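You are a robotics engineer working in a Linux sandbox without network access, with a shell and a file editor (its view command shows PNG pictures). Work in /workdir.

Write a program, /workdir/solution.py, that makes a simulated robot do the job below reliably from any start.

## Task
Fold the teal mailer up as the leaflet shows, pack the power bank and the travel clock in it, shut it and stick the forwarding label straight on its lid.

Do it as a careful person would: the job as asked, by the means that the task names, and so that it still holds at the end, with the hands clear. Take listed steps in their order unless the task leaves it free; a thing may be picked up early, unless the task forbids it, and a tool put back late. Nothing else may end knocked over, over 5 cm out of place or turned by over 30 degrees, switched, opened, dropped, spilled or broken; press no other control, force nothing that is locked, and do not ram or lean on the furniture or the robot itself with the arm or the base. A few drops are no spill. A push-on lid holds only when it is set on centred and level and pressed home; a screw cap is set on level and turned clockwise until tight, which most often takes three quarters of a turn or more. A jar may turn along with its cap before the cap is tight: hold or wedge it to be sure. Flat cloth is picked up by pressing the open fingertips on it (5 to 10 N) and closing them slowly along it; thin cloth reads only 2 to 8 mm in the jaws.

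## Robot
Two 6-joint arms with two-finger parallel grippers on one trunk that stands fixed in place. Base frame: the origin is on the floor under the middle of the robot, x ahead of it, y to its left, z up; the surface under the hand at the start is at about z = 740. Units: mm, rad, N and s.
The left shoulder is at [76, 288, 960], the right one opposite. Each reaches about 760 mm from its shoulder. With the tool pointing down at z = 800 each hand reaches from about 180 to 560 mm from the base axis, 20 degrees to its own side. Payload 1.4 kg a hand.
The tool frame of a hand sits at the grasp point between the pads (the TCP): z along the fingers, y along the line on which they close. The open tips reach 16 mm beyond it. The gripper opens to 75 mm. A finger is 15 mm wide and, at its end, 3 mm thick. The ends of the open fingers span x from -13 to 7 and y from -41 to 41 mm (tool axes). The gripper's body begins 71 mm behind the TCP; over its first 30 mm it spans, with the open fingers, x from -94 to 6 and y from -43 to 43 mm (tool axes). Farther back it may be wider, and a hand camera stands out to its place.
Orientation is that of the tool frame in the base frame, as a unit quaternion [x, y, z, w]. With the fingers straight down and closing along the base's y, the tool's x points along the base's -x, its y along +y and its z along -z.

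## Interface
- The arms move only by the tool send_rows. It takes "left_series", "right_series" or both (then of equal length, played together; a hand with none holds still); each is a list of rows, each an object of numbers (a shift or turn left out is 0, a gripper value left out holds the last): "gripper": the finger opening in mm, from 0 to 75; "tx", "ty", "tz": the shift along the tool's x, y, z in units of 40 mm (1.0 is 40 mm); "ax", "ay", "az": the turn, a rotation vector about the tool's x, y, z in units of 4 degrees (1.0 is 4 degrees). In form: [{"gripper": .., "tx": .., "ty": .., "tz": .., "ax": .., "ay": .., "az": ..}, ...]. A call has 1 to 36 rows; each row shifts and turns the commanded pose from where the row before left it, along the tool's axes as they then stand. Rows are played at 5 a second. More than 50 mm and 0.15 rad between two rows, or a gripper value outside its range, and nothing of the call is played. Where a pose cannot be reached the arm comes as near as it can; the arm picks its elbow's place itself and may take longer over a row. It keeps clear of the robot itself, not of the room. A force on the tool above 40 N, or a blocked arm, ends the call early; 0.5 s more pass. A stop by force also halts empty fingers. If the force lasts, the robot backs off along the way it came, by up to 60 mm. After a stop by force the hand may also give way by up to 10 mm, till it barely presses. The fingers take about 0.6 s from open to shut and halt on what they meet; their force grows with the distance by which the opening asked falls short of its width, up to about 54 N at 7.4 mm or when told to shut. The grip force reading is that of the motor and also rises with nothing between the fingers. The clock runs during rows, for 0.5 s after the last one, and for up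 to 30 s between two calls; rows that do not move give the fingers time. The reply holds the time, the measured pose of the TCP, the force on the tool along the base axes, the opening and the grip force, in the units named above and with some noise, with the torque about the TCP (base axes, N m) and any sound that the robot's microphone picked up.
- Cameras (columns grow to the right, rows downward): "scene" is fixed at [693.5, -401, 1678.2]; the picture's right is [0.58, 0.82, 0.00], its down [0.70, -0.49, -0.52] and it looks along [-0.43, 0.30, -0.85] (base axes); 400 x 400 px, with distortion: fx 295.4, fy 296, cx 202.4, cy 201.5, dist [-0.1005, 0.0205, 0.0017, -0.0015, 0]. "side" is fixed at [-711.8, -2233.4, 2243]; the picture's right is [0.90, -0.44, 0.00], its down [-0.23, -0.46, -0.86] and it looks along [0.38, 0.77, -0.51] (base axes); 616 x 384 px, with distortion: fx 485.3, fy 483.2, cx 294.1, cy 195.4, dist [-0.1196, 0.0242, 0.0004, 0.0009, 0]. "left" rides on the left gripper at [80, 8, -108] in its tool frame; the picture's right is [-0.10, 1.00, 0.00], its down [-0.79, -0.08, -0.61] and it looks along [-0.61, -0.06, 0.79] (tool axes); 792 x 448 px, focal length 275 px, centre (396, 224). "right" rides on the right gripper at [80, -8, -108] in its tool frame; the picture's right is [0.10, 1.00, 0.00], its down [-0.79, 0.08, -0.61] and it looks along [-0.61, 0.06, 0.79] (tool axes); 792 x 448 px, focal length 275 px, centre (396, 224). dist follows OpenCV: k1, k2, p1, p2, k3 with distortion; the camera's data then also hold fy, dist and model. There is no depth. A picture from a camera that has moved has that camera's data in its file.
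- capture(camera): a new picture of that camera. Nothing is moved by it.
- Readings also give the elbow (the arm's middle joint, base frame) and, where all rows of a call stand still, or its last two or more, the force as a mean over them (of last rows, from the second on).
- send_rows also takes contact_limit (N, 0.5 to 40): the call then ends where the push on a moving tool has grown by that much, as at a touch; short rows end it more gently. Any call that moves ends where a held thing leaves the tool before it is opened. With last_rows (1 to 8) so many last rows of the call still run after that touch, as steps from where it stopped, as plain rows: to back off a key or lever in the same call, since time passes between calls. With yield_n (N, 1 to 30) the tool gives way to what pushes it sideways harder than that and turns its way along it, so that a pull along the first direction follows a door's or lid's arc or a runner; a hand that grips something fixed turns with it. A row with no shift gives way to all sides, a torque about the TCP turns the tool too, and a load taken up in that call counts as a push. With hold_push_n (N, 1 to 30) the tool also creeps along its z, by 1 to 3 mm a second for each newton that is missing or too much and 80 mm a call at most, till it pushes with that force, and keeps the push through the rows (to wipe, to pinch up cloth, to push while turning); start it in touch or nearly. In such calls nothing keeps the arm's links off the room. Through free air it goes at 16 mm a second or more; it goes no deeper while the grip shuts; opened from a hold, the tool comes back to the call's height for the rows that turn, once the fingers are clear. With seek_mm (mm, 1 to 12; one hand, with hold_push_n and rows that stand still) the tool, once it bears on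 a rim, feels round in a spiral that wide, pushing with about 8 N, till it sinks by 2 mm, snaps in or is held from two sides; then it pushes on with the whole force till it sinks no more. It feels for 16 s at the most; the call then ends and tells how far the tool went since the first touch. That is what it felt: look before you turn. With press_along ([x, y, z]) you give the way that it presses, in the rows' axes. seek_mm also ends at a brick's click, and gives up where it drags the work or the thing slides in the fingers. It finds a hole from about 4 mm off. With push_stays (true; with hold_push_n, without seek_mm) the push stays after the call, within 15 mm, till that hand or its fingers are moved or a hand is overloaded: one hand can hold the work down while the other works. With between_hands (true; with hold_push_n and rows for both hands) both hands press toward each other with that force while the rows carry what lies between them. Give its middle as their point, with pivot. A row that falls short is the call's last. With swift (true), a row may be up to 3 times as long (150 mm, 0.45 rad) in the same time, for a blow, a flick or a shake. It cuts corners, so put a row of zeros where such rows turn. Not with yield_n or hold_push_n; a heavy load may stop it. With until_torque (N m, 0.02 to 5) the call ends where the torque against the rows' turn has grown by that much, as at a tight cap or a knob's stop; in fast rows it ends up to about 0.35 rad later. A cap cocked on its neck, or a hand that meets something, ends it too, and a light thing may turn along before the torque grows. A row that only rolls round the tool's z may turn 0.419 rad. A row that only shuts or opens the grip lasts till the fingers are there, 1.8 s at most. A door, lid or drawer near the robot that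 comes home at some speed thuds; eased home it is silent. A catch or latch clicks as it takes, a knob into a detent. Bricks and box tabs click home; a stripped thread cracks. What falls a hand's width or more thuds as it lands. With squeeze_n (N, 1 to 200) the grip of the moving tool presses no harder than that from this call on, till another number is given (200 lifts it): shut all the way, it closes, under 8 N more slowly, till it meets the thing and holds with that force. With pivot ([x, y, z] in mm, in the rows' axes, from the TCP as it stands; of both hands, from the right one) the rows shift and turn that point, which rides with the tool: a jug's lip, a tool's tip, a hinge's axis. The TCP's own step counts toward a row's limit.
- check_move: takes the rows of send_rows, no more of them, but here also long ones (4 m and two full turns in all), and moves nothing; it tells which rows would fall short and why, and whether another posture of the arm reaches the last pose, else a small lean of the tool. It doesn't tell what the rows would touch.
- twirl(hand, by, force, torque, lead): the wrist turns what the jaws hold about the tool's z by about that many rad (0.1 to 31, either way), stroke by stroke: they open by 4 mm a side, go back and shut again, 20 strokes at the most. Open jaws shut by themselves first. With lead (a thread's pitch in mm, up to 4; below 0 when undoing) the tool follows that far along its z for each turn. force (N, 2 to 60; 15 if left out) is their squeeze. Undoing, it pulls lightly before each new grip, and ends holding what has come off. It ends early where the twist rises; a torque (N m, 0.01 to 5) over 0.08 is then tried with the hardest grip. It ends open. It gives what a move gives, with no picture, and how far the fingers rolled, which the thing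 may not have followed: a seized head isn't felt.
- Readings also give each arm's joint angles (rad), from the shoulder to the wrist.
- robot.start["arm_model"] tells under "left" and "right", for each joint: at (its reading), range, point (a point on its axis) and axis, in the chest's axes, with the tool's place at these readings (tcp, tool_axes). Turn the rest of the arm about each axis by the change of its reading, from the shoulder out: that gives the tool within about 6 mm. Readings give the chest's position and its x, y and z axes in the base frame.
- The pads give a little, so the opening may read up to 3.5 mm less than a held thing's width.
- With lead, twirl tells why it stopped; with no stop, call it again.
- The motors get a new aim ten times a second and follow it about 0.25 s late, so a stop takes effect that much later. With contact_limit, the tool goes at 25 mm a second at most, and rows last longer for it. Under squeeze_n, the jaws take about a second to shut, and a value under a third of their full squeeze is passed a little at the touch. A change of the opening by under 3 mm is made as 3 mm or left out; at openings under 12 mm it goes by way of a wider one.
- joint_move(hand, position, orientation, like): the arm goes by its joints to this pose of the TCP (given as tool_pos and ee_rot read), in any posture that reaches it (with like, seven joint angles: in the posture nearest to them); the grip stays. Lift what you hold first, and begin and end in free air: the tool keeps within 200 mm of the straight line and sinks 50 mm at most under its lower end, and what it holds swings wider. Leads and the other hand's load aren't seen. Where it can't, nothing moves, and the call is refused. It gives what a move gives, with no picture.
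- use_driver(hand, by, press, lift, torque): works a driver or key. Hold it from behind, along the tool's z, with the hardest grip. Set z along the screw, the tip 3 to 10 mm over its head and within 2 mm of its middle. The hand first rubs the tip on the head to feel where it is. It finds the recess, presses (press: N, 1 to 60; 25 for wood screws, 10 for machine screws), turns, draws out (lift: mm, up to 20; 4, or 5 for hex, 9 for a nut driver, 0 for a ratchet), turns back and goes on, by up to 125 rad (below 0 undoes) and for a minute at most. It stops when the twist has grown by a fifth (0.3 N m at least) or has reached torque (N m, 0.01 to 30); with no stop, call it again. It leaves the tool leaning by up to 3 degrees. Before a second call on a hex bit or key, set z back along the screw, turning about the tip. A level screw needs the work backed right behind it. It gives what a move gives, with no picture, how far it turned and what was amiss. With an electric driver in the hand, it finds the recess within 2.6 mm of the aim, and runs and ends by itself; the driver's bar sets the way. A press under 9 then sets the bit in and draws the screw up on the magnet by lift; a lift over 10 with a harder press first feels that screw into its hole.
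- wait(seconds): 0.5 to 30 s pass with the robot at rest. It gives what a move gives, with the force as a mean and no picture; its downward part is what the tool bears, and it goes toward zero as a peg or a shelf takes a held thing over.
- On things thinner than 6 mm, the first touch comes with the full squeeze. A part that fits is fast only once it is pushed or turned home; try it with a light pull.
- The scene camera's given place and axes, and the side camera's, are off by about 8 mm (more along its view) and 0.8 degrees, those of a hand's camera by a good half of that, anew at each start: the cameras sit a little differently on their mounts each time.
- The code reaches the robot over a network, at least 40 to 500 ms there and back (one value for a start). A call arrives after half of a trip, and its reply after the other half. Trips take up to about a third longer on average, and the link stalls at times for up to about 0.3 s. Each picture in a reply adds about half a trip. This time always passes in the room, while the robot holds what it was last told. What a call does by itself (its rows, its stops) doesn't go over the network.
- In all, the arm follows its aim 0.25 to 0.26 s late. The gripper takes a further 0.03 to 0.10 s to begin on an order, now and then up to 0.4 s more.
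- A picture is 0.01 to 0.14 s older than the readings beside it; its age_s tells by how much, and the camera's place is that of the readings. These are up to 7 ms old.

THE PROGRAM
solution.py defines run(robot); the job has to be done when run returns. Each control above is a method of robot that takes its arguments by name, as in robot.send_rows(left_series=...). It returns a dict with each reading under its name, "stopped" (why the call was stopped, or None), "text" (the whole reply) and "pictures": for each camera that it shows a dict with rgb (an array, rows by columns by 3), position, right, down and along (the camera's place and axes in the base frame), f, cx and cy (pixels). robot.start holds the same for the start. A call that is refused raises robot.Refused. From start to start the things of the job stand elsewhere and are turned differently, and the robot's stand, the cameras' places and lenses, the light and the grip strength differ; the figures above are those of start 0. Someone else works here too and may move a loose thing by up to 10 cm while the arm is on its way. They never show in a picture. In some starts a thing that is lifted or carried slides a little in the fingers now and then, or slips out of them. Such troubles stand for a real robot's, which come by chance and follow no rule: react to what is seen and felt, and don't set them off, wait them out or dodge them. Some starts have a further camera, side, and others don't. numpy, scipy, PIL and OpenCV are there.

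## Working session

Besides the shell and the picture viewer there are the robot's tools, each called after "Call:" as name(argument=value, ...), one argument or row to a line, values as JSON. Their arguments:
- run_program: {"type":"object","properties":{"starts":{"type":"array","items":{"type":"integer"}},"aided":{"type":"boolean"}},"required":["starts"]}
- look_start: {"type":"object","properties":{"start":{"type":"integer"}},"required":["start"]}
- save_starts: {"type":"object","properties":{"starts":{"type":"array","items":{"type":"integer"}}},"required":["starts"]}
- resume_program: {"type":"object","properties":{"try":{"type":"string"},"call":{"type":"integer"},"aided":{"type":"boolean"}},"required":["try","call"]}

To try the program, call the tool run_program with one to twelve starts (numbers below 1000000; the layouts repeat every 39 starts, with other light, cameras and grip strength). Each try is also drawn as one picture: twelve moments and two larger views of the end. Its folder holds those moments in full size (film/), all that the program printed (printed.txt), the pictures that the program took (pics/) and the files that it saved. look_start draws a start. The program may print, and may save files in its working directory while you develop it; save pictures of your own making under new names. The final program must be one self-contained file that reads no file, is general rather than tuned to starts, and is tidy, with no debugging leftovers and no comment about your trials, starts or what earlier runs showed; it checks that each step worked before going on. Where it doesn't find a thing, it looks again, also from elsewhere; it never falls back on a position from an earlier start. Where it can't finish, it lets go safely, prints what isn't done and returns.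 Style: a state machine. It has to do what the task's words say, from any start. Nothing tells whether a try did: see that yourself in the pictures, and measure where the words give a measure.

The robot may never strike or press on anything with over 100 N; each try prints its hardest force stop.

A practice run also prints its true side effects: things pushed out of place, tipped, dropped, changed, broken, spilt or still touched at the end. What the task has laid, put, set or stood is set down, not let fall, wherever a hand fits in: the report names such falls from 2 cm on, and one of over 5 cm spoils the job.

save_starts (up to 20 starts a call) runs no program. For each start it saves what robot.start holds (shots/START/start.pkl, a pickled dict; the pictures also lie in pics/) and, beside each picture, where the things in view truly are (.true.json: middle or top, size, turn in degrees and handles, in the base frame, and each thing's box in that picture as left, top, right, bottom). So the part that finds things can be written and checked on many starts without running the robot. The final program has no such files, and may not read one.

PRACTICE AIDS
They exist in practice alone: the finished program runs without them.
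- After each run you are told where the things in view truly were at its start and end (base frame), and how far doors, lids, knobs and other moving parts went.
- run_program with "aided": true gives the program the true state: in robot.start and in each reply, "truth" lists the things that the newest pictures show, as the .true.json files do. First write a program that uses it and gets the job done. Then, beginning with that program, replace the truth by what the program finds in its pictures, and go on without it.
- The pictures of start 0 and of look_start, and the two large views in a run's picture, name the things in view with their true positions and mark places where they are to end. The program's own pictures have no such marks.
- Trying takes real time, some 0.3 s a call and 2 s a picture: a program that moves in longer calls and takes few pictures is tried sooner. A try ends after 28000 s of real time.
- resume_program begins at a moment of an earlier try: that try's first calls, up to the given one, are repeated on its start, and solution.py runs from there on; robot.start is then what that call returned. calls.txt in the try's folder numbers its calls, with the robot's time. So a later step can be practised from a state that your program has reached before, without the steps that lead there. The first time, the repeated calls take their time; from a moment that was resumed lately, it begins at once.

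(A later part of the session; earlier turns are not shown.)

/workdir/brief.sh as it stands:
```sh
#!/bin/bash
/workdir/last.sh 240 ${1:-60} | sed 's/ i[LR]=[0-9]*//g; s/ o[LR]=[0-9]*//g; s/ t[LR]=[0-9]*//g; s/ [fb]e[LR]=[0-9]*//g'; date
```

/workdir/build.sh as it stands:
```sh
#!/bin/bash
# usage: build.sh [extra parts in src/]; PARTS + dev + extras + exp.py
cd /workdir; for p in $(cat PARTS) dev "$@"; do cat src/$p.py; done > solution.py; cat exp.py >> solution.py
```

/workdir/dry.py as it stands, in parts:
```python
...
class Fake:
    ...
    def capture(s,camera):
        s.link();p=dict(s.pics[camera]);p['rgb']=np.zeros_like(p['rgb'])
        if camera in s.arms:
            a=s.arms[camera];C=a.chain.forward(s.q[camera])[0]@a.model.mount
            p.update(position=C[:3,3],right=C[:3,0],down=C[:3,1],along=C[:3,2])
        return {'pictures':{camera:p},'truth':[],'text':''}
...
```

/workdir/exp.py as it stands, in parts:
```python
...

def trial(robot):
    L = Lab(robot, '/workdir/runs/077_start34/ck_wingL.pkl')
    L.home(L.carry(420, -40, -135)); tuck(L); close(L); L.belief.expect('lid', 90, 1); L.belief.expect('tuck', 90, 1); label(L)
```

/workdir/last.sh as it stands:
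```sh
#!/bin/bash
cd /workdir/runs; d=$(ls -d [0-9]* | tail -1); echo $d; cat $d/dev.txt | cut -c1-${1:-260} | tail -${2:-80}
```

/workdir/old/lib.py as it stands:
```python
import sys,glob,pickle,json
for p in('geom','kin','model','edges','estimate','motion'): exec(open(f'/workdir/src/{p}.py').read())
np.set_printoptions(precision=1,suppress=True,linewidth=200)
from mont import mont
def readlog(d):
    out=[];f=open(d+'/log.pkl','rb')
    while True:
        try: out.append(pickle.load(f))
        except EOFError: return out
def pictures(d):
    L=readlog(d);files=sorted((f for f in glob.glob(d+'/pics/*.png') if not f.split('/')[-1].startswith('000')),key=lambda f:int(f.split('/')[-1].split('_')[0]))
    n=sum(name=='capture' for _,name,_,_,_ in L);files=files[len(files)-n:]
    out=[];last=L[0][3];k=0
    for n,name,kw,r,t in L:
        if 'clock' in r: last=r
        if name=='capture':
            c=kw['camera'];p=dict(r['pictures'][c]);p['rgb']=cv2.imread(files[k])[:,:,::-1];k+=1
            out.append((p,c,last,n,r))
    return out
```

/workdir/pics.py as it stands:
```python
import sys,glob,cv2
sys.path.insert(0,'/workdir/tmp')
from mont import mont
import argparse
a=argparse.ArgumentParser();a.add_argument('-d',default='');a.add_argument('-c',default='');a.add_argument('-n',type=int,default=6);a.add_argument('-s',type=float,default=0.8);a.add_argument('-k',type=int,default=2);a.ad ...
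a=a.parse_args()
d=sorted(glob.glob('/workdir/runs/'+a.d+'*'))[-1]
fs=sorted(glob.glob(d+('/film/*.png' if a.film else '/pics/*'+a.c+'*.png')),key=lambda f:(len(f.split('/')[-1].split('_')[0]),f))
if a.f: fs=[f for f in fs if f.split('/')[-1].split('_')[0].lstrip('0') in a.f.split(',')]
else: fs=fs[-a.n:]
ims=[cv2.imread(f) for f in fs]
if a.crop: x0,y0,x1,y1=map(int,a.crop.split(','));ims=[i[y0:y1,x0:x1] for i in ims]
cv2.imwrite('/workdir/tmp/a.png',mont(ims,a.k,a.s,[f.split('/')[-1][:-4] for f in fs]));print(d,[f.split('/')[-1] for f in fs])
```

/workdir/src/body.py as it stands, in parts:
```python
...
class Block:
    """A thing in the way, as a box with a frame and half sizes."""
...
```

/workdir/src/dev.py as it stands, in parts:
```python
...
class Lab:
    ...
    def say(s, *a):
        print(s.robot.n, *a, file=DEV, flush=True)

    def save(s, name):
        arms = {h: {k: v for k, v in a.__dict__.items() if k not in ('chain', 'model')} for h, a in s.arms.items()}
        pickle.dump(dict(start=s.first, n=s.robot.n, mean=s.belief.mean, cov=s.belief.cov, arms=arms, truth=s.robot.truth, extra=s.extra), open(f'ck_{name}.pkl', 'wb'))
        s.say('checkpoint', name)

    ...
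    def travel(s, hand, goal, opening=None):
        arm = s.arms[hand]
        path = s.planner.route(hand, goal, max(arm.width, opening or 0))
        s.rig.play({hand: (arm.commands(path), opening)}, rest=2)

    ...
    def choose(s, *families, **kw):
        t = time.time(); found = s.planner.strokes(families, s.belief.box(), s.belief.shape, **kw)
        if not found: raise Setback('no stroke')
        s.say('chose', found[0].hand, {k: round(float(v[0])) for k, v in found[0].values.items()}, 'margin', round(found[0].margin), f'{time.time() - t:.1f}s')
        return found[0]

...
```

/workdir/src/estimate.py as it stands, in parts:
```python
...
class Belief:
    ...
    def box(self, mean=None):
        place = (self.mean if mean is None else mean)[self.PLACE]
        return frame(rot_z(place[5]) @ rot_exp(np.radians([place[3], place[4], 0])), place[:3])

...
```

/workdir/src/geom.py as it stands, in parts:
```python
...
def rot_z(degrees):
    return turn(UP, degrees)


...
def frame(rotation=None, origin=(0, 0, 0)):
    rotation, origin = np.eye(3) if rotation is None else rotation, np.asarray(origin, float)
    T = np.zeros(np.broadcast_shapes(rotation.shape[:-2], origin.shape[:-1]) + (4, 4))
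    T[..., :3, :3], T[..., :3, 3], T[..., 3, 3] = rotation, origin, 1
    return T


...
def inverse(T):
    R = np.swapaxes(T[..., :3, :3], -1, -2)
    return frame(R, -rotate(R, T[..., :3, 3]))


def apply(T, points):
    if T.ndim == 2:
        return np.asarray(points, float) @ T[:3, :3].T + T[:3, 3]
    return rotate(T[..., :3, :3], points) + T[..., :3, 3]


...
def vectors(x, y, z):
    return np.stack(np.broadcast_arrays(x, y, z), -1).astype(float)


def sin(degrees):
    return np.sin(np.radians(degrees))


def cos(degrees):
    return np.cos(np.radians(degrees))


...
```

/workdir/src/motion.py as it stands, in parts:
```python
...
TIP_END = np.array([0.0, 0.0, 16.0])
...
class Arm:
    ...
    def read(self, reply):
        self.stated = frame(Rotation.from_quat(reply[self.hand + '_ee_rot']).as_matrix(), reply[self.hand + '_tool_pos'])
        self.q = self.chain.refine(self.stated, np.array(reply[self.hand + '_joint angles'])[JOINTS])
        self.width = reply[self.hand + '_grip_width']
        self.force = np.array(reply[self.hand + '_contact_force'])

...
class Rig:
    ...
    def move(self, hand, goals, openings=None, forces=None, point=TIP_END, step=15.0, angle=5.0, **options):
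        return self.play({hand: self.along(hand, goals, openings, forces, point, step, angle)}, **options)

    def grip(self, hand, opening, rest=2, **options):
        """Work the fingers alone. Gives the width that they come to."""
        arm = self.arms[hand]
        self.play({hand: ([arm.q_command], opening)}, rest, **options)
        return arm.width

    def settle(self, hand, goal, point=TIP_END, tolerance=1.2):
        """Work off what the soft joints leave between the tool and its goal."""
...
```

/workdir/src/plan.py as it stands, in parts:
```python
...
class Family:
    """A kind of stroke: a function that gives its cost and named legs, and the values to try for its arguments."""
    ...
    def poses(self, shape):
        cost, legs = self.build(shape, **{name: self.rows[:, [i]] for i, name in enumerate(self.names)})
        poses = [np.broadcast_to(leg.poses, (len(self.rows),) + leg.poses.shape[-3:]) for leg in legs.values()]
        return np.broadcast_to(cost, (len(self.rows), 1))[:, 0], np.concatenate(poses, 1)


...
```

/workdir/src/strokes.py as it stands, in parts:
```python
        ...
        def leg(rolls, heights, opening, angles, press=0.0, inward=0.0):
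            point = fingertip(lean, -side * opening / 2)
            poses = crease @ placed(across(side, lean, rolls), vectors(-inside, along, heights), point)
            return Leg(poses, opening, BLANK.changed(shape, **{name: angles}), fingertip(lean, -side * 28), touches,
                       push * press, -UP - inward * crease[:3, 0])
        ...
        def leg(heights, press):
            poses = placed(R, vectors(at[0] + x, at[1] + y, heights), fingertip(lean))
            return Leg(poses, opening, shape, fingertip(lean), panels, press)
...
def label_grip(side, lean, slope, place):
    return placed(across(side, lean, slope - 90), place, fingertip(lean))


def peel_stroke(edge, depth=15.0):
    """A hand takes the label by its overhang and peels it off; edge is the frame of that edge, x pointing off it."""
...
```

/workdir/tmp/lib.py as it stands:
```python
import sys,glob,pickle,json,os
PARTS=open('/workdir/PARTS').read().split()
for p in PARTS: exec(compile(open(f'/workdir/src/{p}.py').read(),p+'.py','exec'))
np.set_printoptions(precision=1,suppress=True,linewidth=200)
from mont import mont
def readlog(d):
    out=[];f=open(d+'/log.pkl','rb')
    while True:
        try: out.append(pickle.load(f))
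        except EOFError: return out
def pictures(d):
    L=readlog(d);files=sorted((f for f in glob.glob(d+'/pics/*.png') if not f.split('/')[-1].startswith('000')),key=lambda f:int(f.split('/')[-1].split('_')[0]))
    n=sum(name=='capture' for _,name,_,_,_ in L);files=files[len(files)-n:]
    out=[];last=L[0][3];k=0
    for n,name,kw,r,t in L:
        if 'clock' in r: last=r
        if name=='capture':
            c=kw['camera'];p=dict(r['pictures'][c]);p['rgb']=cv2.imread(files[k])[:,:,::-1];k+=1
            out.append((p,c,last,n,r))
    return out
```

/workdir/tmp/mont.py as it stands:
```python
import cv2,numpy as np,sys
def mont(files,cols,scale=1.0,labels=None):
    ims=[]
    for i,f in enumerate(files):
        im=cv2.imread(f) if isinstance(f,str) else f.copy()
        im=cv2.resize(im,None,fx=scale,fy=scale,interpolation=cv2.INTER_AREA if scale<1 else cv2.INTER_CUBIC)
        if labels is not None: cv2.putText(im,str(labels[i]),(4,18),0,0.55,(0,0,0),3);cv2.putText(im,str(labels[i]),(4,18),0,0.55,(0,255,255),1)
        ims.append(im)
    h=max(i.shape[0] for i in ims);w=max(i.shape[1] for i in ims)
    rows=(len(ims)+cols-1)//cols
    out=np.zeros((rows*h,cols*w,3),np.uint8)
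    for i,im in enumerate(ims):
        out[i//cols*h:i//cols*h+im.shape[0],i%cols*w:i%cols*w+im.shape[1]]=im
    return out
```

Call:
resume_program(
  try="077_start34",
  call=694,
  aided=true,
)

```text
start 34: the program ran to its end; ended at 1630 s after 157 calls; force stops 0; side effects: none; picture: runs/086_start34/film.png
truly, at the start (base frame, mm): teal mailer middle [417.0, -26.0, 741.0], turned -120.0 degrees; power bank middle [588.0, -297.0, 748.0], turned -177.0 degrees; teal mailer inside top [420.0, -28.0, 743.0], turned -120.0 degrees; travel clock middle [507.0, -442.0, 749.0], turned -10.0 degrees; forwarding label middle [557.0, 295.0, 815.0], turned -127.0 degrees; teal mailer right inner wall middle [323.0, -190.0, 741.0], turned to 0.0 degrees (shut 90.0, open 0.0); teal mailer right wall top middle [340.0, -161.0, 741.0], turned to -0.0 degrees (shut 90.0, open 0.0); teal mailer right outer wall middle [357.0, -130.0, 741.0], turned to -0.0 degrees (shut 90.0, open 0.0); teal mailer right front ear middle [287.0, -78.0, 741.0], turned to -0.0 degrees (shut 90.0, open 0.0); teal mailer front wall middle [341.0, 17.0, 741.0], turned to 0.0 degrees (shut 90.0, open 0.0); teal mailer right back ear middle [437.0, -165.0, 741.0], turned to -0.0 degrees (shut 90.0, open 0.0); teal mailer left front ear middle [396.0, 112.0, 741.0], turned to -0.0 degrees (shut 90.0, open 0.0); teal mailer left outer wall middle [477.0, 78.0, 741.0], turned to -0.0 degrees (shut 90.0, open 0.0); teal mailer back wall middle [493.0, -70.0, 741.0], turned to -0.0 degrees (shut 90.0, open 0.0); teal mailer right lid wing middle [519.0, -200.0, 741.0], turned to 0.0 degrees (shut 90.0, open 0.0); teal mailer left wall top middle [494.0, 108.0, 741.0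], turned to -0.0 degrees (shut 90.0, open 0.0)
truly, at the end (base frame, mm): teal mailer middle [445.0, -150.0, 741.0], turned -128.0 degrees; power bank middle [466.0, -119.0, 751.0], turned 52.0 degrees; teal mailer inside top [448.0, -153.0, 743.0], turned -128.0 degrees; travel clock middle [430.0, -175.0, 752.0], turned 53.0 degrees; forwarding label middle [437.0, 75.0, 781.0], turned -170.0 degrees; teal mailer right lid wing middle [398.0, -211.0, 824.0], turned to 91.6 degrees (shut 90.0, open 0.0); teal mailer right wall top middle [393.0, -218.0, 804.0], turned to 92.1 degrees (shut 90.0, open 0.0); teal mailer right outer wall middle [391.0, -220.0, 773.0], turned to 89.6 degrees (shut 90.0, open 0.0); teal mailer tuck flap middle [404.0, -119.0, 884.0], turned to 28.3 degrees (shut 90.0, open 0.0); teal mailer lid middle [458.0, -160.0, 841.0], turned to 48.3 degrees (shut 90.0, open 0.0); teal mailer front wall middle [401.0, -116.0, 773.0], turned to 90.3 degrees (shut 90.0, open 0.0); teal mailer back wall middle [490.0, -185.0, 773.0], turned to 89.8 degrees (shut 90.0, open 0.0); teal mailer left lid wing middle [492.0, -90.0, 824.0], turned to 91.0 degrees (shut 90.0, open 0.0); teal mailer left wall top middle [497.0, -83.0, 805.0], turned to 84.6 degrees (shut 90.0, open 0.0); teal mailer left inner wall middle [495.0, -86.0, 774.0], turned to 94.7 degrees (shut 90.0, open 0.0)
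truly, parts that move: teal mailer right inner wall turns from 90 (shut) to 0 (open) degrees: 0 at the start, 0 to 87.3 on the way, 87.3 at the end; teal mailer right wall top turns from 90 (shut) to 0 (open) degrees: -0 at the start, -0 to 92.6 on the way, 92.1 at the end; teal mailer right outer wall turns from 90 (shut) to 0 (open) degrees: -0 at the start, -0 to 89.6 on the way, 89.6 at the end; teal mailer right front ear turns from 90 (shut) to 0 (open) degrees: -0 at the start, -0 to 89.5 on the way, 89.5 at the end; teal mailer front wall turns from 90 (shut) to 0 (open) degrees: 0 at the start, 0 to 90.9 on the way, 90.3 at the end; teal mailer right back ear turns from 90 (shut) to 0 (open) degrees: -0 at the start, -0 to 89.5 on the way, 89.5 at the end; teal mailer left front ear turns from 90 (shut) to 0 (open) degrees: -0 at the start, -0 to 89.5 on the way, 89.5 at the end; teal mailer left outer wall turns from 90 (shut) to 0 (open) degrees: -0 at the start, -0 to 89.6 on the way, 89.6 at the end
```

```bash
cd /workdir; ./brief.sh 70
```

```text
086_start34
694 carry right {'side': array([1.]), 'lean': array([15.]), 'along': array([-40.])} 6.1608716070338545
696 look right 87 155 0.23 [428.3   0.1 741.4   0.    0.  -72.1] true [430.0, -3.0, 741.0] -72.0
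703 clamped tip [-44.1 -56.5  37.2] w 2.9 F [-0.1  0.9  0.1] | [431.0, -2.0, 742.0] -72.0 0 b=90 f=91 wingL=91
705 shifted tip [-43.2 -57.1  37.3] w 2.9 F [-4.8 -4.5  0.4] | [425.0, -42.0, 741.0] -133.0 0 b=90 f=90 wingL=91
710 look right 114 146 0.38 [ 421.2  -41.6  741.4    0.     0.  -134.8] true [424.0, -42.0, 741.0] -134.0
711 chose right {'side': -1, 'lean': 30, 'along': -25, 'slope': 3, 'back': 10} margin 17 0.1s
713 look right 145 171 0.33 [ 419.2  -42.9  741.4    0.     0.  -134.3] true [424.0, -42.0, 741.0] -134.0
719 in tip [ 35.3 -23.4   3.6] r 35 a 6 w 54.1 F [ 2.3  3.7 -2. ] | [424.0, -42.0, 741.0] -134.0 0 b=90 f=90 wingL=91 wingR=92
721 shut tip [ 33.2 -24.    2.7] r 33 a 5 w 36.0 F [ 1.8  5.8 -3.5] | [424.0, -42.0, 741.0] -134.0 0 b=90 f=90 wingL=91 wingR=92
723 over tip [ -2.2 -27.2  23.2] r 23 a 95 w 2.7 F [ 5.6 -2.3  1.1] | [434.0, -41.0, 741.0] -128.0 0 b=91 f=90 lid=10 tuck=64 wingL=91 wingR=92
724  | [434.0, -41.0, 741.0] -128.0 0 b=91 f=90 lid=10 tuck=64 wingL=91 wingR=92
726 back tip [ 15.4 -27.2  29.3] r 33 a 62 w 2.7 F [-3.5  0.6  0.2] | [437.0, -38.0, 749.0] -127.0 7 b=91 f=90 tuck=35 wingL=91 wingR=92
730 look right 212 278 0.44 [ 432.   -38.1  741.4    0.     0.  -130.1] true [435.0, -38.0, 741.0] -129.0
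730 tucked | [435.0, -38.0, 741.0] -129.0 0 b=91 f=90 tuck=33 wingL=91 wingR=92
731 free | [435.0, -38.0, 741.0] -129.0 0 b=91 f=90 tuck=33 wingR=92
731 checkpoint tuck
731 chose right {'side': -1, 'lean': 30, 'along': 0} margin 17 0.0s
733 look right 166 178 0.4 [ 431.4  -37.6  741.4    0.     0.  -128.8] true [435.0, -38.0, 741.0] -129.0
740 over1 e [-1.   2.   4.3] o [-2.8  3.4  8.1] lid 10.1 tuck 37.2 A [ 16.6  -0.9 -40.1] B r 30 a 39 w 59.7 F [ 0.6 -4.2  2.3] [435.0, -38.0, 741.0] -129.0 0
743 over2 e [ 0.3 -3.4  0.9] o [-2.  -3.   9.3] lid 13.9 tuck 43.1 A [ -2.6   0.1 -37.7] B r 25 a 45 w 59.5 F [ 0.1  1.4 -2.8] [435.0, -38.0, 742.0] -129.0 0
746 over3 e [ 0.4  2.6 -2.7] o [-1.4  1.7  6.3] lid 20.5 tuck 48.5 A [-20.9   0.1 -28. ] B r 25 a 52 w 59.8 F [ 0.2 -2.   2.2] [435.0, -38.0, 741.0] -129.0 0
749 over4 e [ 0.5  5.7 -4.6] o [-0.3 10.5 -2.8] lid 24.8 tuck 58.2 A [-38.3   0.6 -14.8] B r 23 a 64 w 60.3 F [ 7.9 -3.9  2.5] [435.0, -38.0, 741.0] -129.0 0
753 shut0 e [ -4.9 -10.6  13.3] o [-7.6  3.2 10.5] lid 47.6 tuck 42.7 A [-42.4  -2.   -2.1] B r 16 a 46 w 55.0 F [ 1.6 -1.4  0.4] [466.0, -68.0, 741.0] -126.0 0
757 shut1 e [ 3.7 -2.7 -0.9] o [-6.4 -9.  18. ] lid 44.1 tuck 38.2 A [-27.1   5.8   0.4] B r 25 a 41 w 49.3 F [-2.   3.9 -3.9] [468.0, -68.0, 741.0] -126.0 0
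760 swing0 e [-1.6  2.5 -0.2] o [-7.7 -7.  17.8] lid 51.9 tuck 36.0 A [-19.5   2.9   2. ] B r 33 a 38 w 49.3 F [-3.3  5.1 -3.7] [466.0, -68.0, 741.0] -125.0 0
764 swing1 e [-1.2  2.1 -3.6] o [-12.1   0.   11.1] lid 57.1 tuck 37.0 A [-13.5   3.7   1.5] B r 39 a 38 w 49.3 F [0.8 0.1 0.7] [466.0, -68.0, 741.0] -126.0 0
767 swing2 e [ 1.  -0.2  0.2] o [-12.1   0.1  15.1] lid 65.8 tuck 38.5 A [-13.8   6.6   0.2] B r 38 a 39 w 49.3 F [-0.1  0.1  1.4] [466.0, -68.0, 741.0] -126.0 0
770 lower0 e [ 0.9  0.2 -1.6] o [-11.4   0.3  13.8] lid 69.2 tuck 38.9 A [-11.1   6.7  -1.2] B r 39 a 39 w 49.3 F [-0.3  4.7 -0.3] [466.0, -68.0, 741.0] -126.0 0
773 lower1 e [ 1.1 -1.  -3.6] o [-9.9 -1.7  6.4] lid 73.3 tuck 39.3 A [-10.1   7.1  -3.6] B r 39 a 39 w 49.3 F [ 0.5  2.1 -1.3] [466.0, -68.0, 741.0] -126.0 0
775 lower2 e [ 1.4 -0.6  0.7] o [-8.8 -2.2  7. ] lid 79.5 tuck 39.3 A [-9.9  7.6 -3.9] B r 39 a 38 w 49.3 F [ 0.9  0.2 -3. ] [466.0, -68.0, 741.0] -126.0 0
779 press0 e [0.6 0.  2.7] o [-7.8 -2.  13.6] lid 78.6 tuck 34.7 A [-9.1  6.9  1.5] B r 42 a 32 w 49.3 F [-0.4  1.4  1.5] [466.0, -68.0, 741.0] -126.0 0
781 press1 e [ 0.6  2.9 -0.5] o [-7.4  0.3 13.2] lid 79.1 tuck 34.4 A [-5.3  7.1  1.2] B r 50 a 16 w 55.4 F [-0.7 -0.2  1. ] [466.0, -68.0, 741.0] -126.0 0
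784 press2 e [-2.2  3.7  2.7] o [-11.2   5.8  12.7] lid 85.8 tuck 34.2 A [-4.3  5.6  1. ] B r 68 a 7 w 72.3 F [ 1.8 -4.4 -1.6] [466.0, -68.0, 741.0] -125.0 0
786 press3 e [-2.9  3.2 -3.8] o [-13.5   8.4   9.6] lid 87.1 tuck 29.4 A [-4.3  5.   2.2] B r 69 a 17 w 72.3 F [ 1.1 -2.1 -7.6] [466.0, -68.0, 741.0] -125.0 0
788 press4 e [ 2.4 -1.4 -2. ] o [-11.6   7.2   8. ] lid 88.0 tuck 22.1 A [-4.7  4.9  2. ] B r 68 a 17 w 72.3 F [  4.1  -5.  -12. ] [472.0, -67.0, 741.0] -126.0 0
790 left lid 57.4 tuck 27.9 A [ 24.9 -27.2  13.9] B r 100 a 39 w 72.3 F [-2.5  4.3 -1.2] [472.0, -67.0, 741.0] -125.0 0
792 look right 144 198 0.28 [ 467.8  -64.1  741.4    0.     0.  -125.7] true [472.0, -67.0, 741.0] -125.0
794 end | [472.0, -67.0, 741.0] -125.0 0 b=91 f=91 lid=54 tuck=28 wingR=92
794 checkpoint closed
794 chose left {'side': 1, 'lean': 0, 'slope': 25} margin 25 0.0s
802 in tip [-343.4 -160.    71.7] 44.0 [ 3.4  1.2 -1.2] {'name': 'forwarding label', 'centre': [557.0, 295.0, 815.0], 'size': [100.0, 70.0, 0.0], 'yaw': -127.0, 'tilt': 0, 'foot_top_z': [815.0, 816.0]}
804 shut tip [-342.6 -159.9   78.4] 0.2 [ 2.2  2.6 -1.8] {'name': 'forwarding label', 'centre': [557.0, 295.0, 820.0], 'size': [100.0, 70.0, 0.0], 'yaw': -127.0, 'tilt': 0, 'foot_top_z': [815.0, 825.0]}
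806 peel tip [-342.6 -159.8   78.7] 0.2 [ 1.8  0.6 -4.6] {'name': 'forwarding label', 'centre': [557.0, 295.0, 820.0], 'size': [100.0, 70.0, 0.0], 'yaw': -127.0, 'tilt': 0, 'foot_top_z': [815.0, 826.0]}
808 peel tip [-342.6 -159.1   79.6] 0.2 [ 1.7  1.9 -8.4] {'name': 'forwarding label', 'centre': [557.0, 295.0, 821.0], 'size': [100.0, 70.0, 0.0], 'yaw': -127.0, 'tilt': 0, 'foot_top_z': [815.0, 827.0]}
810 peel tip [-340.7 -158.4   81.3] 0.2 [ -0.5   1.7 -11.2] {'name': 'forwarding label', 'centre': [557.0, 294.0, 821.0], 'size': [100.0, 70.0, 0.0], 'yaw': -126.0, 'tilt': 0, 'foot_top_z': [815.0, 828.0]}
812 peel tip [-338.  -163.2   91.3] 0.2 [  5.4  -3.  -19.2] {'name': 'forwarding label', 'centre': [551.0, 294.0, 829.0], 'size': [100.0, 70.0, 0.0], 'yaw': -125.0, 'tilt': 4, 'foot_top_z': [820.0, 838.0]}
812 checkpoint peeled
812 chose left {'facing': -90, 'side': 1, 'lean': 0, 'slope': 20} margin 15 0.0s
818 near tip [ 10.1 -13.4 129.2] 0.2 [ 0.   1.2 -1.9] {'name': 'forwarding label', 'centre': [488.0, -42.0, 864.0], 'size': [100.0, 70.0, 0.0], 'yaw': -80.0, 'tilt': 47, 'foot_top_z': [832.0, 895.0]}
818 checkpoint above
823 near tip [ 10.3 -14.2  98.4] 0.2 [-2.7  1.6  2.8] {'name': 'forwarding label', 'centre': [488.0, -42.0, 834.0], 'size': [100.0, 70.0, 0.0], 'yaw': -80.0, 'tilt': 47, 'foot_top_z': [802.0, 867.0]}
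827 down tip [ 11.  -15.1  82. ] 0.2 [-2.7  2.9  3.6] {'name': 'forwarding label', 'centre': [487.0, -46.0, 818.0], 'size': [100.0, 70.0, 0.0], 'yaw': -80.0, 'tilt': 44, 'foot_top_z': [787.0, 849.0]}
831 down tip [ 10.6 -16.5  77.1] 0.2 [-2.   2.5 -1.5] {'name': 'forwarding label', 'centre': [486.0, -44.0, 814.0], 'size': [100.0, 70.0, 0.0], 'yaw': -80.0, 'tilt': 43, 'foot_top_z': [783.0, 846.0]}
833 down tip [ 11.7 -17.4  73.1] 0.2 [0.1 1.7 3.8] {'name': 'forwarding label', 'centre': [486.0, -43.0, 813.0], 'size': [100.0, 70.0, 0.0], 'yaw': -80.0, 'tilt': 39, 'foot_top_z': [782.0, 844.0]}
838 down tip [ 11.6 -17.1  71.2] 0.2 [-0.3  2.7 -2.3] {'name': 'forwarding label', 'centre': [487.0, -42.0, 817.0], 'size': [100.0, 70.0, 0.0], 'yaw': -80.0, 'tilt': 27, 'foot_top_z': [787.0, 847.0]}
838 checkpoint laid
840 open tip [ 11.4 -18.   68.5] 10.1 [-0.2  1.2 -2.4] {'name': 'forwarding label', 'centre': [486.0, -42.0, 819.0], 'size': [100.0, 70.0, 0.0], 'yaw': -79.0, 'tilt': 29, 'foot_top_z': [790.0, 848.0]}
842 out tip [ 11.1 -21.5  69.1] 10.1 [ 3.3 -0.9 -3.9] {'name': 'forwarding label', 'centre': [482.0, -39.0, 819.0], 'size': [100.0, 70.0, 0.0], 'yaw': -78.0, 'tilt': 27, 'foot_top_z': [790.0, 847.0]}
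844 out tip [  9.1 -40.9  63.3] 10.2 [ 2.6 -0.8 -3.1] {'name': 'forwarding label', 'centre': [469.0, -23.0, 816.0], 'size': [100.0, 70.0, 0.0], 'yaw': -69.0, 'tilt': 23, 'foot_top_z': [788.0, 844.0]}
846 out tip [ 11.9 -66.   68.8] 10.2 [ 2.3 -1.6 -4. ] {'name': 'forwarding label', 'centre': [441.0, -21.0, 810.0], 'size': [100.0, 70.0, 0.0], 'yaw': -82.0, 'tilt': 8, 'foot_top_z': [804.0, 817.0]}
848 out tip [ 11.3 -77.5 110.6] 10.2 [ 1.6 -0.8 -4.7] {'name': 'forwarding label', 'centre': [431.0, -14.0, 842.0], 'size': [100.0, 70.0, 0.0], 'yaw': -84.0, 'tilt': 14, 'foot_top_z': [829.0, 855.0]}
851 end | [445.0, -150.0, 741.0] -128.0 0 b=90 f=90 lid=48 tuck=28 wingL=91 wingR=92
851 checkpoint labelled
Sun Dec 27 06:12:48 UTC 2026
```

```bash
cd /workdir; ls runs/086_start34/pics | tail -24 | tr '\n' ' '; python3 - <<'EOF'
import sys;sys.path.insert(0,'/workdir/tmp')
from lib import *
P=pictures('/workdir/runs/086_start34')
sel=[p for p in P if p[3] in (802,804,808,812,818,823,831,838,844,848)]
ims=[np.ascontiguousarray(p[0]['rgb'][:,:,::-1][30:330,180:620]) for p in sel]
cv2.imwrite('/workdir/tmp/a.png',mont(ims,4,1,[f'{p[3]} {p[1]}' for p in sel]))
EOF
```

```text
897_right.json 897_right.png 902_right.json 902_right.png 906_right.json 906_right.png 910_right.json 910_right.png 912_right.json 912_right.png 917_right.json 917_right.png 919_right.json 919_right.png 921_right.json 921_right.png 923_right.json 923_right.png 925_right.json 925_right.png 927_right.json 927_right.png 930_scene.json 930_scene.png 
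```

View /workdir/tmp/a.png

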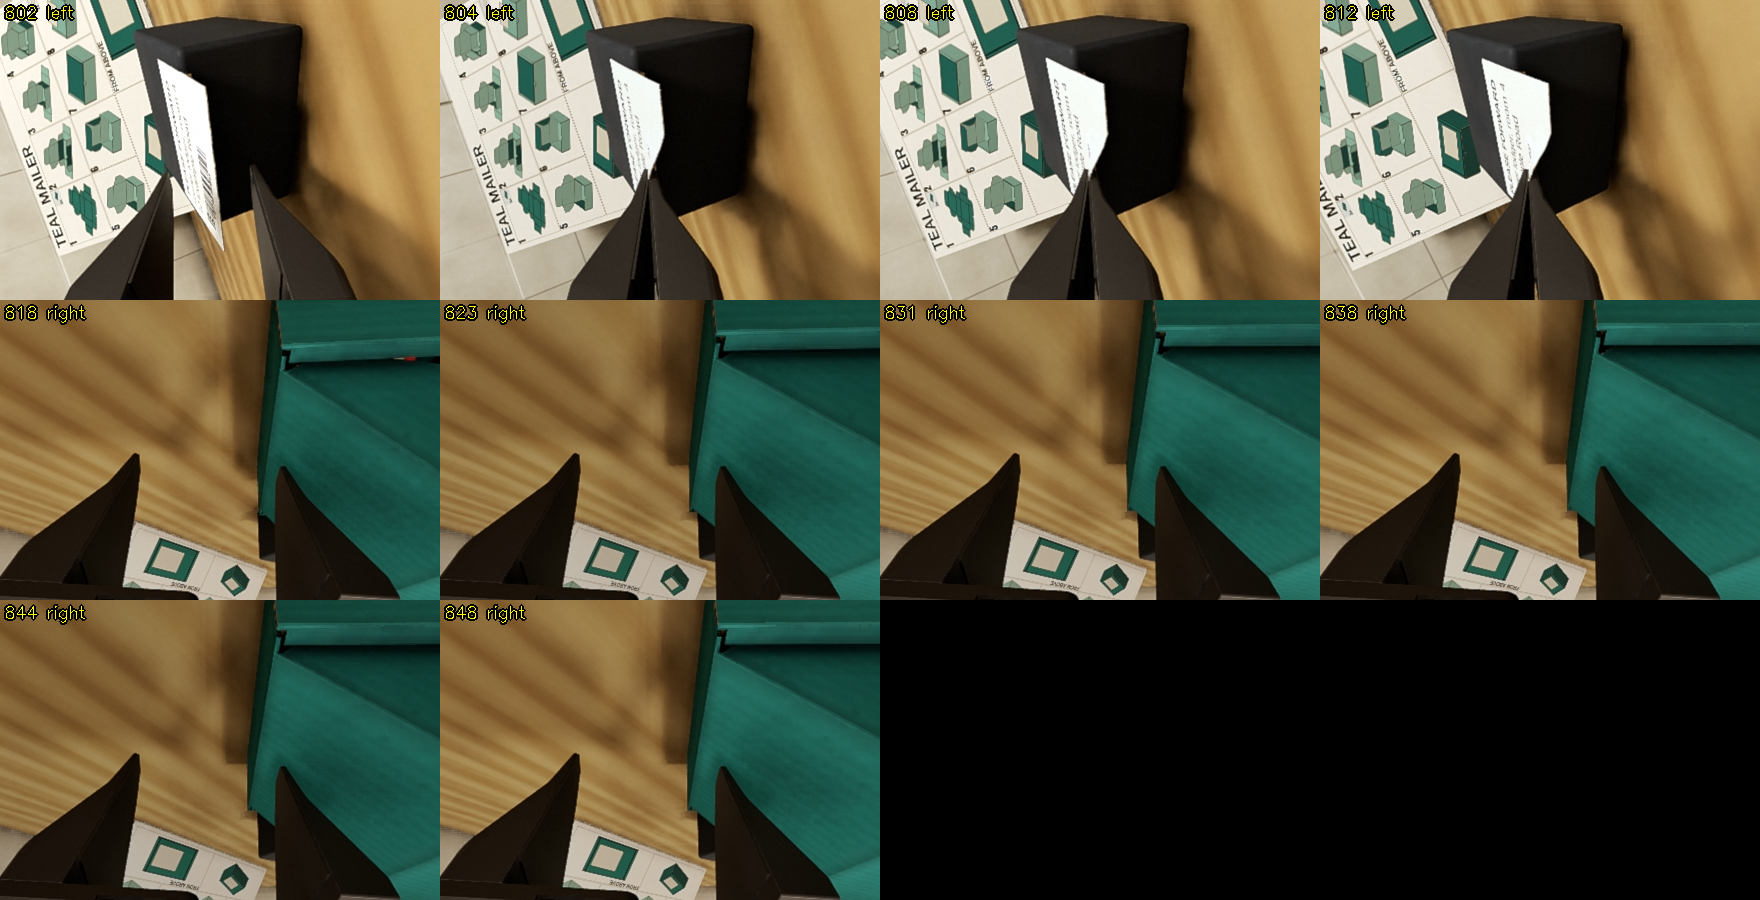

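```bash
cd /workdir; python3 - <<'EOF'
import sys;sys.path.insert(0,'/workdir/tmp')
from lib import *
L=readlog('/workdir/runs/086_start34')
for n,name,kw,r,t in L:
    if 802<=n<=818:
        tt={x['name']:x for x in r.get('truth',[])}
        print(n,name,r.get('clock'),r.get('left_tool_pos'),r.get('left_contact_force'),r.get('left_torque'),[l for l in r['text'].split('\n') if 'hear' in l or 'stop' in l],tt.get('label feeder'))
print([ (n,x) for n,name,kw,r,t in L for x in r.get('truth',[]) if x['name']=='label feeder'][-1:])
EOF
python3 pics.py --film -n 6 -s 0.7 -k 3
```

```text
802 capture None None None None [] {'name': 'label feeder', 'centre': [596.0, 266.0, 777.0], 'size': [120.0, 118.0, 75.0], 'yaw': -127.0, 'tilt': 0, 'foot_top_z': [740.0, 815.0]}
803 send_rows 1548.4 [528.4, 320.7, 830.0] [2.2, 2.6, -1.8] [-0.16, 0.13, -0.56] [] {'name': 'label feeder', 'centre': [596.0, 266.0, 777.0], 'size': [120.0, 118.0, 75.0], 'yaw': -127.0, 'tilt': 0, 'foot_top_z': [740.0, 815.0]}
804 capture None None None None [] {'name': 'label feeder', 'centre': [596.0, 266.0, 777.0], 'size': [120.0, 118.0, 75.0], 'yaw': -127.0, 'tilt': 0, 'foot_top_z': [740.0, 815.0]}
805 send_rows 1550.5 [529.0, 321.0, 830.8] [1.8, 0.6, -4.6] [-0.17, 0.03, -0.58] [] {'name': 'label feeder', 'centre': [596.0, 266.0, 777.0], 'size': [120.0, 118.0, 75.0], 'yaw': -127.0, 'tilt': 0, 'foot_top_z': [740.0, 815.0]}
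806 capture None None None None [] {'name': 'label feeder', 'centre': [596.0, 266.0, 777.0], 'size': [120.0, 118.0, 75.0], 'yaw': -127.0, 'tilt': 0, 'foot_top_z': [740.0, 815.0]}
807 send_rows 1553.5 [530.0, 319.6, 832.8] [1.7, 1.9, -8.4] [0.06, 0.02, -0.73] [] {'name': 'label feeder', 'centre': [596.0, 266.0, 777.0], 'size': [120.0, 118.0, 75.0], 'yaw': -127.0, 'tilt': 0, 'foot_top_z': [740.0, 815.0]}
808 capture None None None None [] {'name': 'label feeder', 'centre': [596.0, 266.0, 777.0], 'size': [120.0, 118.0, 75.0], 'yaw': -127.0, 'tilt': 0, 'foot_top_z': [740.0, 815.0]}
809 send_rows 1557.5 [530.5, 317.0, 835.7] [-0.5, 1.7, -11.2] [0.38, -0.16, -0.4] [] {'name': 'label feeder', 'centre': [595.0, 265.0, 777.0], 'size': [120.0, 118.0, 75.0], 'yaw': -126.0, 'tilt': 0, 'foot_top_z': [740.0, 815.0]}
810 capture None None None None [] {'name': 'label feeder', 'centre': [595.0, 265.0, 777.0], 'size': [120.0, 118.0, 75.0], 'yaw': -126.0, 'tilt': 0, 'foot_top_z': [740.0, 815.0]}
811 send_rows 1562.8 [525.8, 319.3, 846.6] [5.4, -3.0, -19.2] [0.52, -0.19, -0.27] [] {'name': 'label feeder', 'centre': [588.0, 268.0, 782.0], 'size': [120.0, 118.0, 75.0], 'yaw': -125.0, 'tilt': 4, 'foot_top_z': [740.0, 823.0]}
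812 capture None None None None [] {'name': 'label feeder', 'centre': [588.0, 268.0, 782.0], 'size': [120.0, 118.0, 75.0], 'yaw': -125.0, 'tilt': 4, 'foot_top_z': [740.0, 823.0]}
813 send_rows 1569.3 [437.8, -48.2, 862.5] [-2.2, 2.3, 1.4] [0.13, 0.0, 0.06] [] {'name': 'label feeder', 'centre': [536.0, 44.0, 777.0], 'size': [120.0, 118.0, 75.0], 'yaw': -67.0, 'tilt': 0, 'foot_top_z': [740.0, 815.0]}
814 send_rows 1570.8 [439.5, -55.7, 878.9] [0.0, 1.3, -2.8] [0.12, 0.03, 0.05] [] {'name': 'label feeder', 'centre': [536.0, 44.0, 777.0], 'size': [120.0, 118.0, 75.0], 'yaw': -67.0, 'tilt': 0, 'foot_top_z': [740.0, 815.0]}
815 send_rows 1572.4 [439.4, -56.9, 880.5] [0.5, 1.3, -2.7] [0.04, 0.09, 0.07] [] {'name': 'label feeder', 'centre': [536.0, 44.0, 777.0], 'size': [120.0, 118.0, 75.0], 'yaw': -67.0, 'tilt': 0, 'foot_top_z': [740.0, 815.0]}
816 send_rows 1573.9 [441.2, -56.8, 882.1] [-1.1, 1.0, -2.7] [0.01, 0.14, -0.01] [] {'name': 'label feeder', 'centre': [536.0, 44.0, 777.0], 'size': [120.0, 118.0, 75.0], 'yaw': -67.0, 'tilt': 0, 'foot_top_z': [740.0, 815.0]}
817 send_rows 1577.9 [441.8, -57.2, 883.6] [0.0, 1.2, -1.9] [0.04, 0.1, 0.04] [] {'name': 'label feeder', 'centre': [536.0, 44.0, 777.0], 'size': [120.0, 118.0, 75.0], 'yaw': -67.0, 'tilt': 0, 'foot_top_z': [740.0, 815.0]}
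818 capture None None None None [] None
[(817, {'name': 'label feeder', 'centre': [536.0, 44.0, 777.0], 'size': [120.0, 118.0, 75.0], 'yaw': -67.0, 'tilt': 0, 'foot_top_z': [740.0, 815.0]})]
/workdir/runs/086_start34 ['06_1501s.png', '07_1510s.png', '08_1516s.png', '09_1523s.png', '10_1551s.png', '11_1630s.png']
```

View /workdir/tmp/a.png

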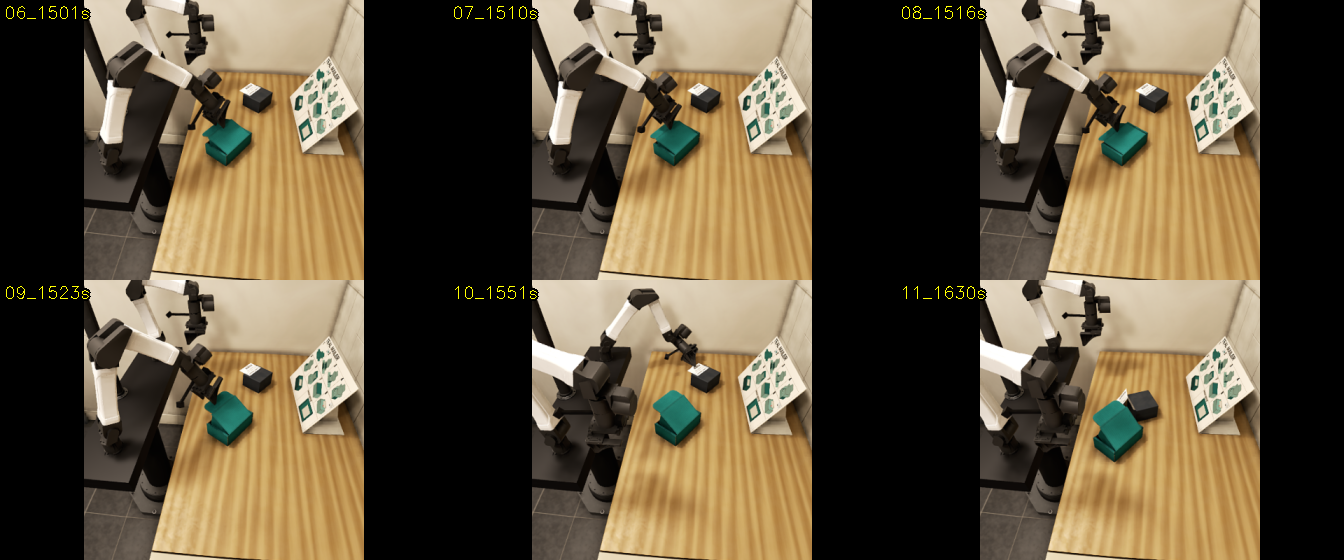

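```bash
cd /workdir; python3 - <<'EOF'
s=open('exp.py').read()
i=s.index('def trial(robot):')
s=s[:i]+'''def trial(robot):
    L = Lab(robot, '/workdir/runs/083_start34/ck_closed.pkl')
    t = L.robot.truth['forwarding label']; c = np.array(t['centre']) + (-2, 1, 0); h = 'left'; arm = L.arms[h]
    L.planner.blocks['feeder'] = Block(frame(rot_z(t['yaw'] + 90), c) @ frame(None, (49, 0, -38)), (60, 60, 37))
    E = frame(rot_z(t['yaw'] - 90), c) @ frame(None, (35, 0, 0)); edge = inverse(L.belief.box()) @ E
    w = L.choose(Family(peel_stroke(edge), side=[1], lean=[0], slope=[25]), hands=[h])
    def see(tag, *cams):
        for cam in cams: L.robot.capture(camera=cam)
        l, f = L.robot.now.get('forwarding label', {}), L.robot.now.get('label feeder', {}); T = inverse(E) @ arm.tool
        L.say(tag, 'tip', apply(T, TIP_END), 'slope %.0f' % np.degrees(np.arctan2(-T[2, 2], -T[0, 2])), arm.width, 'F', E[:3, :3].T @ arm.force, l.get('centre'), l.get('tilt'), l.get('foot_top_z'), f.get('centre'), f.get('tilt'))
    near = w.legs['near']; L.travel(h, L.belief.box() @ near.poses[0], near.openings[0]); L.leg(w, 'near', part=slice(1, 2), rest=1); L.rig.settle(h, L.belief.box() @ near.poses[1], near.point)
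    L.leg(w, 'in', step=6, rest=1); L.rig.settle(h, L.belief.box() @ w.legs['in'].poses[0], near.point); see('in', h)
    L.rig.grip(h, 0, rest=4); see('shut', h); L.save('bitten')
    for s, way in ((20, 0), (40, 40), (55, 55), (70, 70), (70, 100)):
        pose = E @ label_grip(1, 0, s, (-24 + 9 * cos(s), 0, 9 * sin(s)))
        L.rig.move(h, pose, rest=1); see(f'slope {s}')
        for f in (4, 8):
            L.rig.move(h, [pose] * 2, forces=E[:3, :3] @ (f * vectors(cos(way), 0, sin(way))), rest=3); see(f'   pull {f}', h)
'''
open('exp.py','w').write(s)
EOF
./build.sh; python3 dry.py 34
```

```text
794 chose left {'side': 1, 'lean': 0, 'slope': 25} margin 25 0.0s
dry done, clock 39
```

Call:
resume_program(
  try="083_start34",
  call=794,
  aided=true,
)

```text
start 34: the program ran to its end; ended at 1603 s after 37 calls; force stops 0; side effects: parcel label is still touched; picture: runs/087_start34/film.png
truly, at the start (base frame, mm): teal mailer middle [417.0, -26.0, 741.0], turned -120.0 degrees; power bank middle [588.0, -297.0, 748.0], turned -177.0 degrees; teal mailer inside top [420.0, -28.0, 743.0], turned -120.0 degrees; travel clock middle [507.0, -442.0, 749.0], turned -10.0 degrees; forwarding label middle [557.0, 295.0, 815.0], turned -127.0 degrees; teal mailer right inner wall middle [323.0, -190.0, 741.0], turned to 0.0 degrees (shut 90.0, open 0.0); teal mailer right wall top middle [340.0, -161.0, 741.0], turned to -0.0 degrees (shut 90.0, open 0.0); teal mailer right outer wall middle [357.0, -130.0, 741.0], turned to -0.0 degrees (shut 90.0, open 0.0); teal mailer right front ear middle [287.0, -78.0, 741.0], turned to -0.0 degrees (shut 90.0, open 0.0); teal mailer front wall middle [341.0, 17.0, 741.0], turned to 0.0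 degrees (shut 90.0, open 0.0); teal mailer right back ear middle [437.0, -165.0, 741.0], turned to -0.0 degrees (shut 90.0, open 0.0); teal mailer left front ear middle [396.0, 112.0, 741.0], turned to -0.0 degrees (shut 90.0, open 0.0); teal mailer left outer wall middle [477.0, 78.0, 741.0], turned to -0.0 degrees (shut 90.0, open 0.0); teal mailer back wall middle [493.0, -70.0, 741.0], turned to -0.0 degrees (shut 90.0, open 0.0); teal mailer right lid wing middle [519.0, -200.0, 741.0], turned to 0.0 degrees (shut 90.0, open 0.0); teal mailer left wall top middle [494.0, 108.0, 741.0], turned to -0.0 degrees (shut 90.0, open 0.0)
truly, at the end (base frame, mm): forwarding label middle [557.0, 290.0, 826.0], turned -127.0 degrees; label feeder middle [595.0, 266.0, 777.0], turned -127.0 degrees; teal mailer left wall top middle [383.0, 79.0, 805.0], turned to 84.0 degrees (shut 90.0, open 0.0); teal mailer left outer wall middle [381.0, 82.0, 773.0], turned to 89.6 degrees (shut 90.0, open 0.0); teal mailer left inner wall middle [386.0, 76.0, 774.0], turned to 95.3 degrees (shut 90.0, open 0.0); teal mailer lid middle [435.0, 11.0, 802.0], turned to 91.5 degrees (shut 90.0, open 0.0); teal mailer tuck flap middle [392.0, -21.0, 772.0], turned to 88.1 degrees (shut 90.0, open 0.0); teal mailer front wall middle [389.0, -23.0, 773.0], turned to 89.5 degrees (shut 90.0, open 0.0); teal mailer right wall top middle [486.0, -57.0, 804.0], turned to 92.4 degrees (shut 90.0, open 0.0); teal mailer right outer wall middle [488.0, -60.0, 773.0], turned to 89.6 degrees (shut 90.0, open 0.0); leaflet middle [889.0, 133.0, 873.0], turned -89.0 degrees
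truly, parts that move: teal mailer right inner wall turns from 90 (shut) to 0 (open) degrees: 0 at the start, 0 to 87 on the way, 87 at the end; teal mailer right wall top turns from 90 (shut) to 0 (open) degrees: -0 at the start, -0 to 92.4 on the way, 92.4 at the end; teal mailer right outer wall turns from 90 (shut) to 0 (open) degrees: -0 at the start, -0 to 89.6 on the way, 89.6 at the end; teal mailer right front ear turns from 90 (shut) to 0 (open) degrees: -0 at the start, -0 to -0 on the way, -0 at the end; teal mailer front wall turns from 90 (shut) to 0 (open) degrees: 0 at the start, 0 to 89.5 on the way, 89.5 at the end; teal mailer right back ear turns from 90 (shut) to 0 (open) degrees: -0 at the start, -0 to -0 on the way, -0 at the end; teal mailer left front ear turns from 90 (shut) to 0 (open) degrees: -0 at the start, -0 to -0 on the way, -0 at the end; teal mailer left outer wall turns from 90 (shut) to 0 (open) degrees: -0 at the start, -0 to 89.6 on the way, 89.6 at the end
```

```bash
cd /workdir; ./brief.sh 70;  python3 pics.py -c left -n 12 -s 1 -k 4 --crop 200,20,600,300
```

```text
087_start34
794 chose left {'side': 1, 'lean': 0, 'slope': 25} margin 25 0.0s
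804 in tip [-15.3   0.6  -0.8] slope 25 44.0 F [ 0.   1.6 -2. ] [557.0, 295.0, 815.0] 0 [815.0, 816.0] [596.0, 266.0, 777.0] 0
806 shut tip [-16.1   0.4   3.7] slope 24 0.2 F [-0.4  0.1 -2.4] [557.0, 294.0, 820.0] 0 [815.0, 825.0] [596.0, 266.0, 777.0] 0
806 checkpoint bitten
807 slope 20 tip [-15.4  -0.5   3.1] slope 20 0.2 F [ 0.1 -1.7  2.7] [557.0, 295.0, 819.0] 0 [815.0, 824.0] [596.0, 266.0, 777.0] 0
809    pull 4 tip [-15.1  -0.3   3.2] slope 20 0.2 F [-5.1 -3.6  0.3] [557.0, 295.0, 819.0] 0 [815.0, 824.0] [596.0, 266.0, 777.0] 0
811    pull 8 tip [-14.7  -1.3   2.9] slope 20 0.2 F [-7.3 -1.8  1.2] [557.0, 295.0, 819.0] 0 [815.0, 824.0] [596.0, 266.0, 777.0] 0
812 slope 40 tip [-17.3   0.3   5.7] slope 39 0.2 F [ 1.7  2.3 -1.8] [557.0, 293.0, 823.0] 0 [815.0, 831.0] [596.0, 266.0, 777.0] 0
814    pull 4 tip [-16.7  -0.5   6.6] slope 40 0.2 F [-2.1  3.2 -4.6] [557.0, 293.0, 823.0] 0 [815.0, 831.0] [596.0, 266.0, 777.0] 0
816    pull 8 tip [-16.5  -0.6   6.3] slope 40 0.2 F [-1.8  4.4 -3.1] [557.0, 293.0, 823.0] 0 [815.0, 831.0] [596.0, 266.0, 777.0] 0
817 slope 55 tip [-18.7   0.2   7.7] slope 54 0.2 F [3.5 3.1 0.9] [557.0, 292.0, 825.0] 0 [815.0, 835.0] [596.0, 266.0, 777.0] 0
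819    pull 4 tip [-19.3   0.8   7.6] slope 54 0.2 F [ 2.2  3.4 -2.9] [557.0, 292.0, 825.0] 0 [815.0, 835.0] [596.0, 266.0, 777.0] 0
821    pull 8 tip [-18.5  -0.3   8.1] slope 54 0.2 F [-1.3  3.5 -7.1] [557.0, 292.0, 825.0] 0 [815.0, 835.0] [595.0, 266.0, 777.0] 0
822 slope 70 tip [-21.1  -0.1   8.2] slope 70 0.2 F [ 4.1  4.8 -1. ] [557.0, 291.0, 826.0] 0 [815.0, 838.0] [595.0, 266.0, 777.0] 0
824    pull 4 tip [-20.1  -0.8   9.9] slope 70 0.2 F [ 2.9  5.7 -3.2] [557.0, 290.0, 826.0] 0 [815.0, 838.0] [595.0, 266.0, 777.0] 0
826    pull 8 tip [-20.1  -0.8  11.2] slope 70 0.2 F [-0.2 -0.1 -2.6] [557.0, 290.0, 826.0] 0 [815.0, 838.0] [595.0, 266.0, 777.0] 0
827 slope 70 tip [-20.3  -0.8  10.6] slope 70 0.2 F [-2.  -4.6  3.6] [557.0, 290.0, 826.0] 0 [815.0, 838.0] [595.0, 266.0, 777.0] 0
829    pull 4 tip [-20.9  -0.2   9.9] slope 70 0.2 F [ 1.  -1.8 -1.8] [557.0, 290.0, 826.0] 0 [815.0, 838.0] [595.0, 266.0, 777.0] 0
831    pull 8 tip [-21.1  -0.4  10.8] slope 70 0.2 F [-2.2 -5.7 -2.6] [557.0, 290.0, 826.0] 0 [815.0, 838.0] [595.0, 266.0, 777.0] 0
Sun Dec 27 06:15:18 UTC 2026
/workdir/runs/087_start34 ['889_left.png', '891_left.png', '894_left.png', '896_left.png', '899_left.png', '901_left.png', '904_left.png', '906_left.png', '909_left.png', '911_left.png', '914_left.png', '916_left.png']
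```

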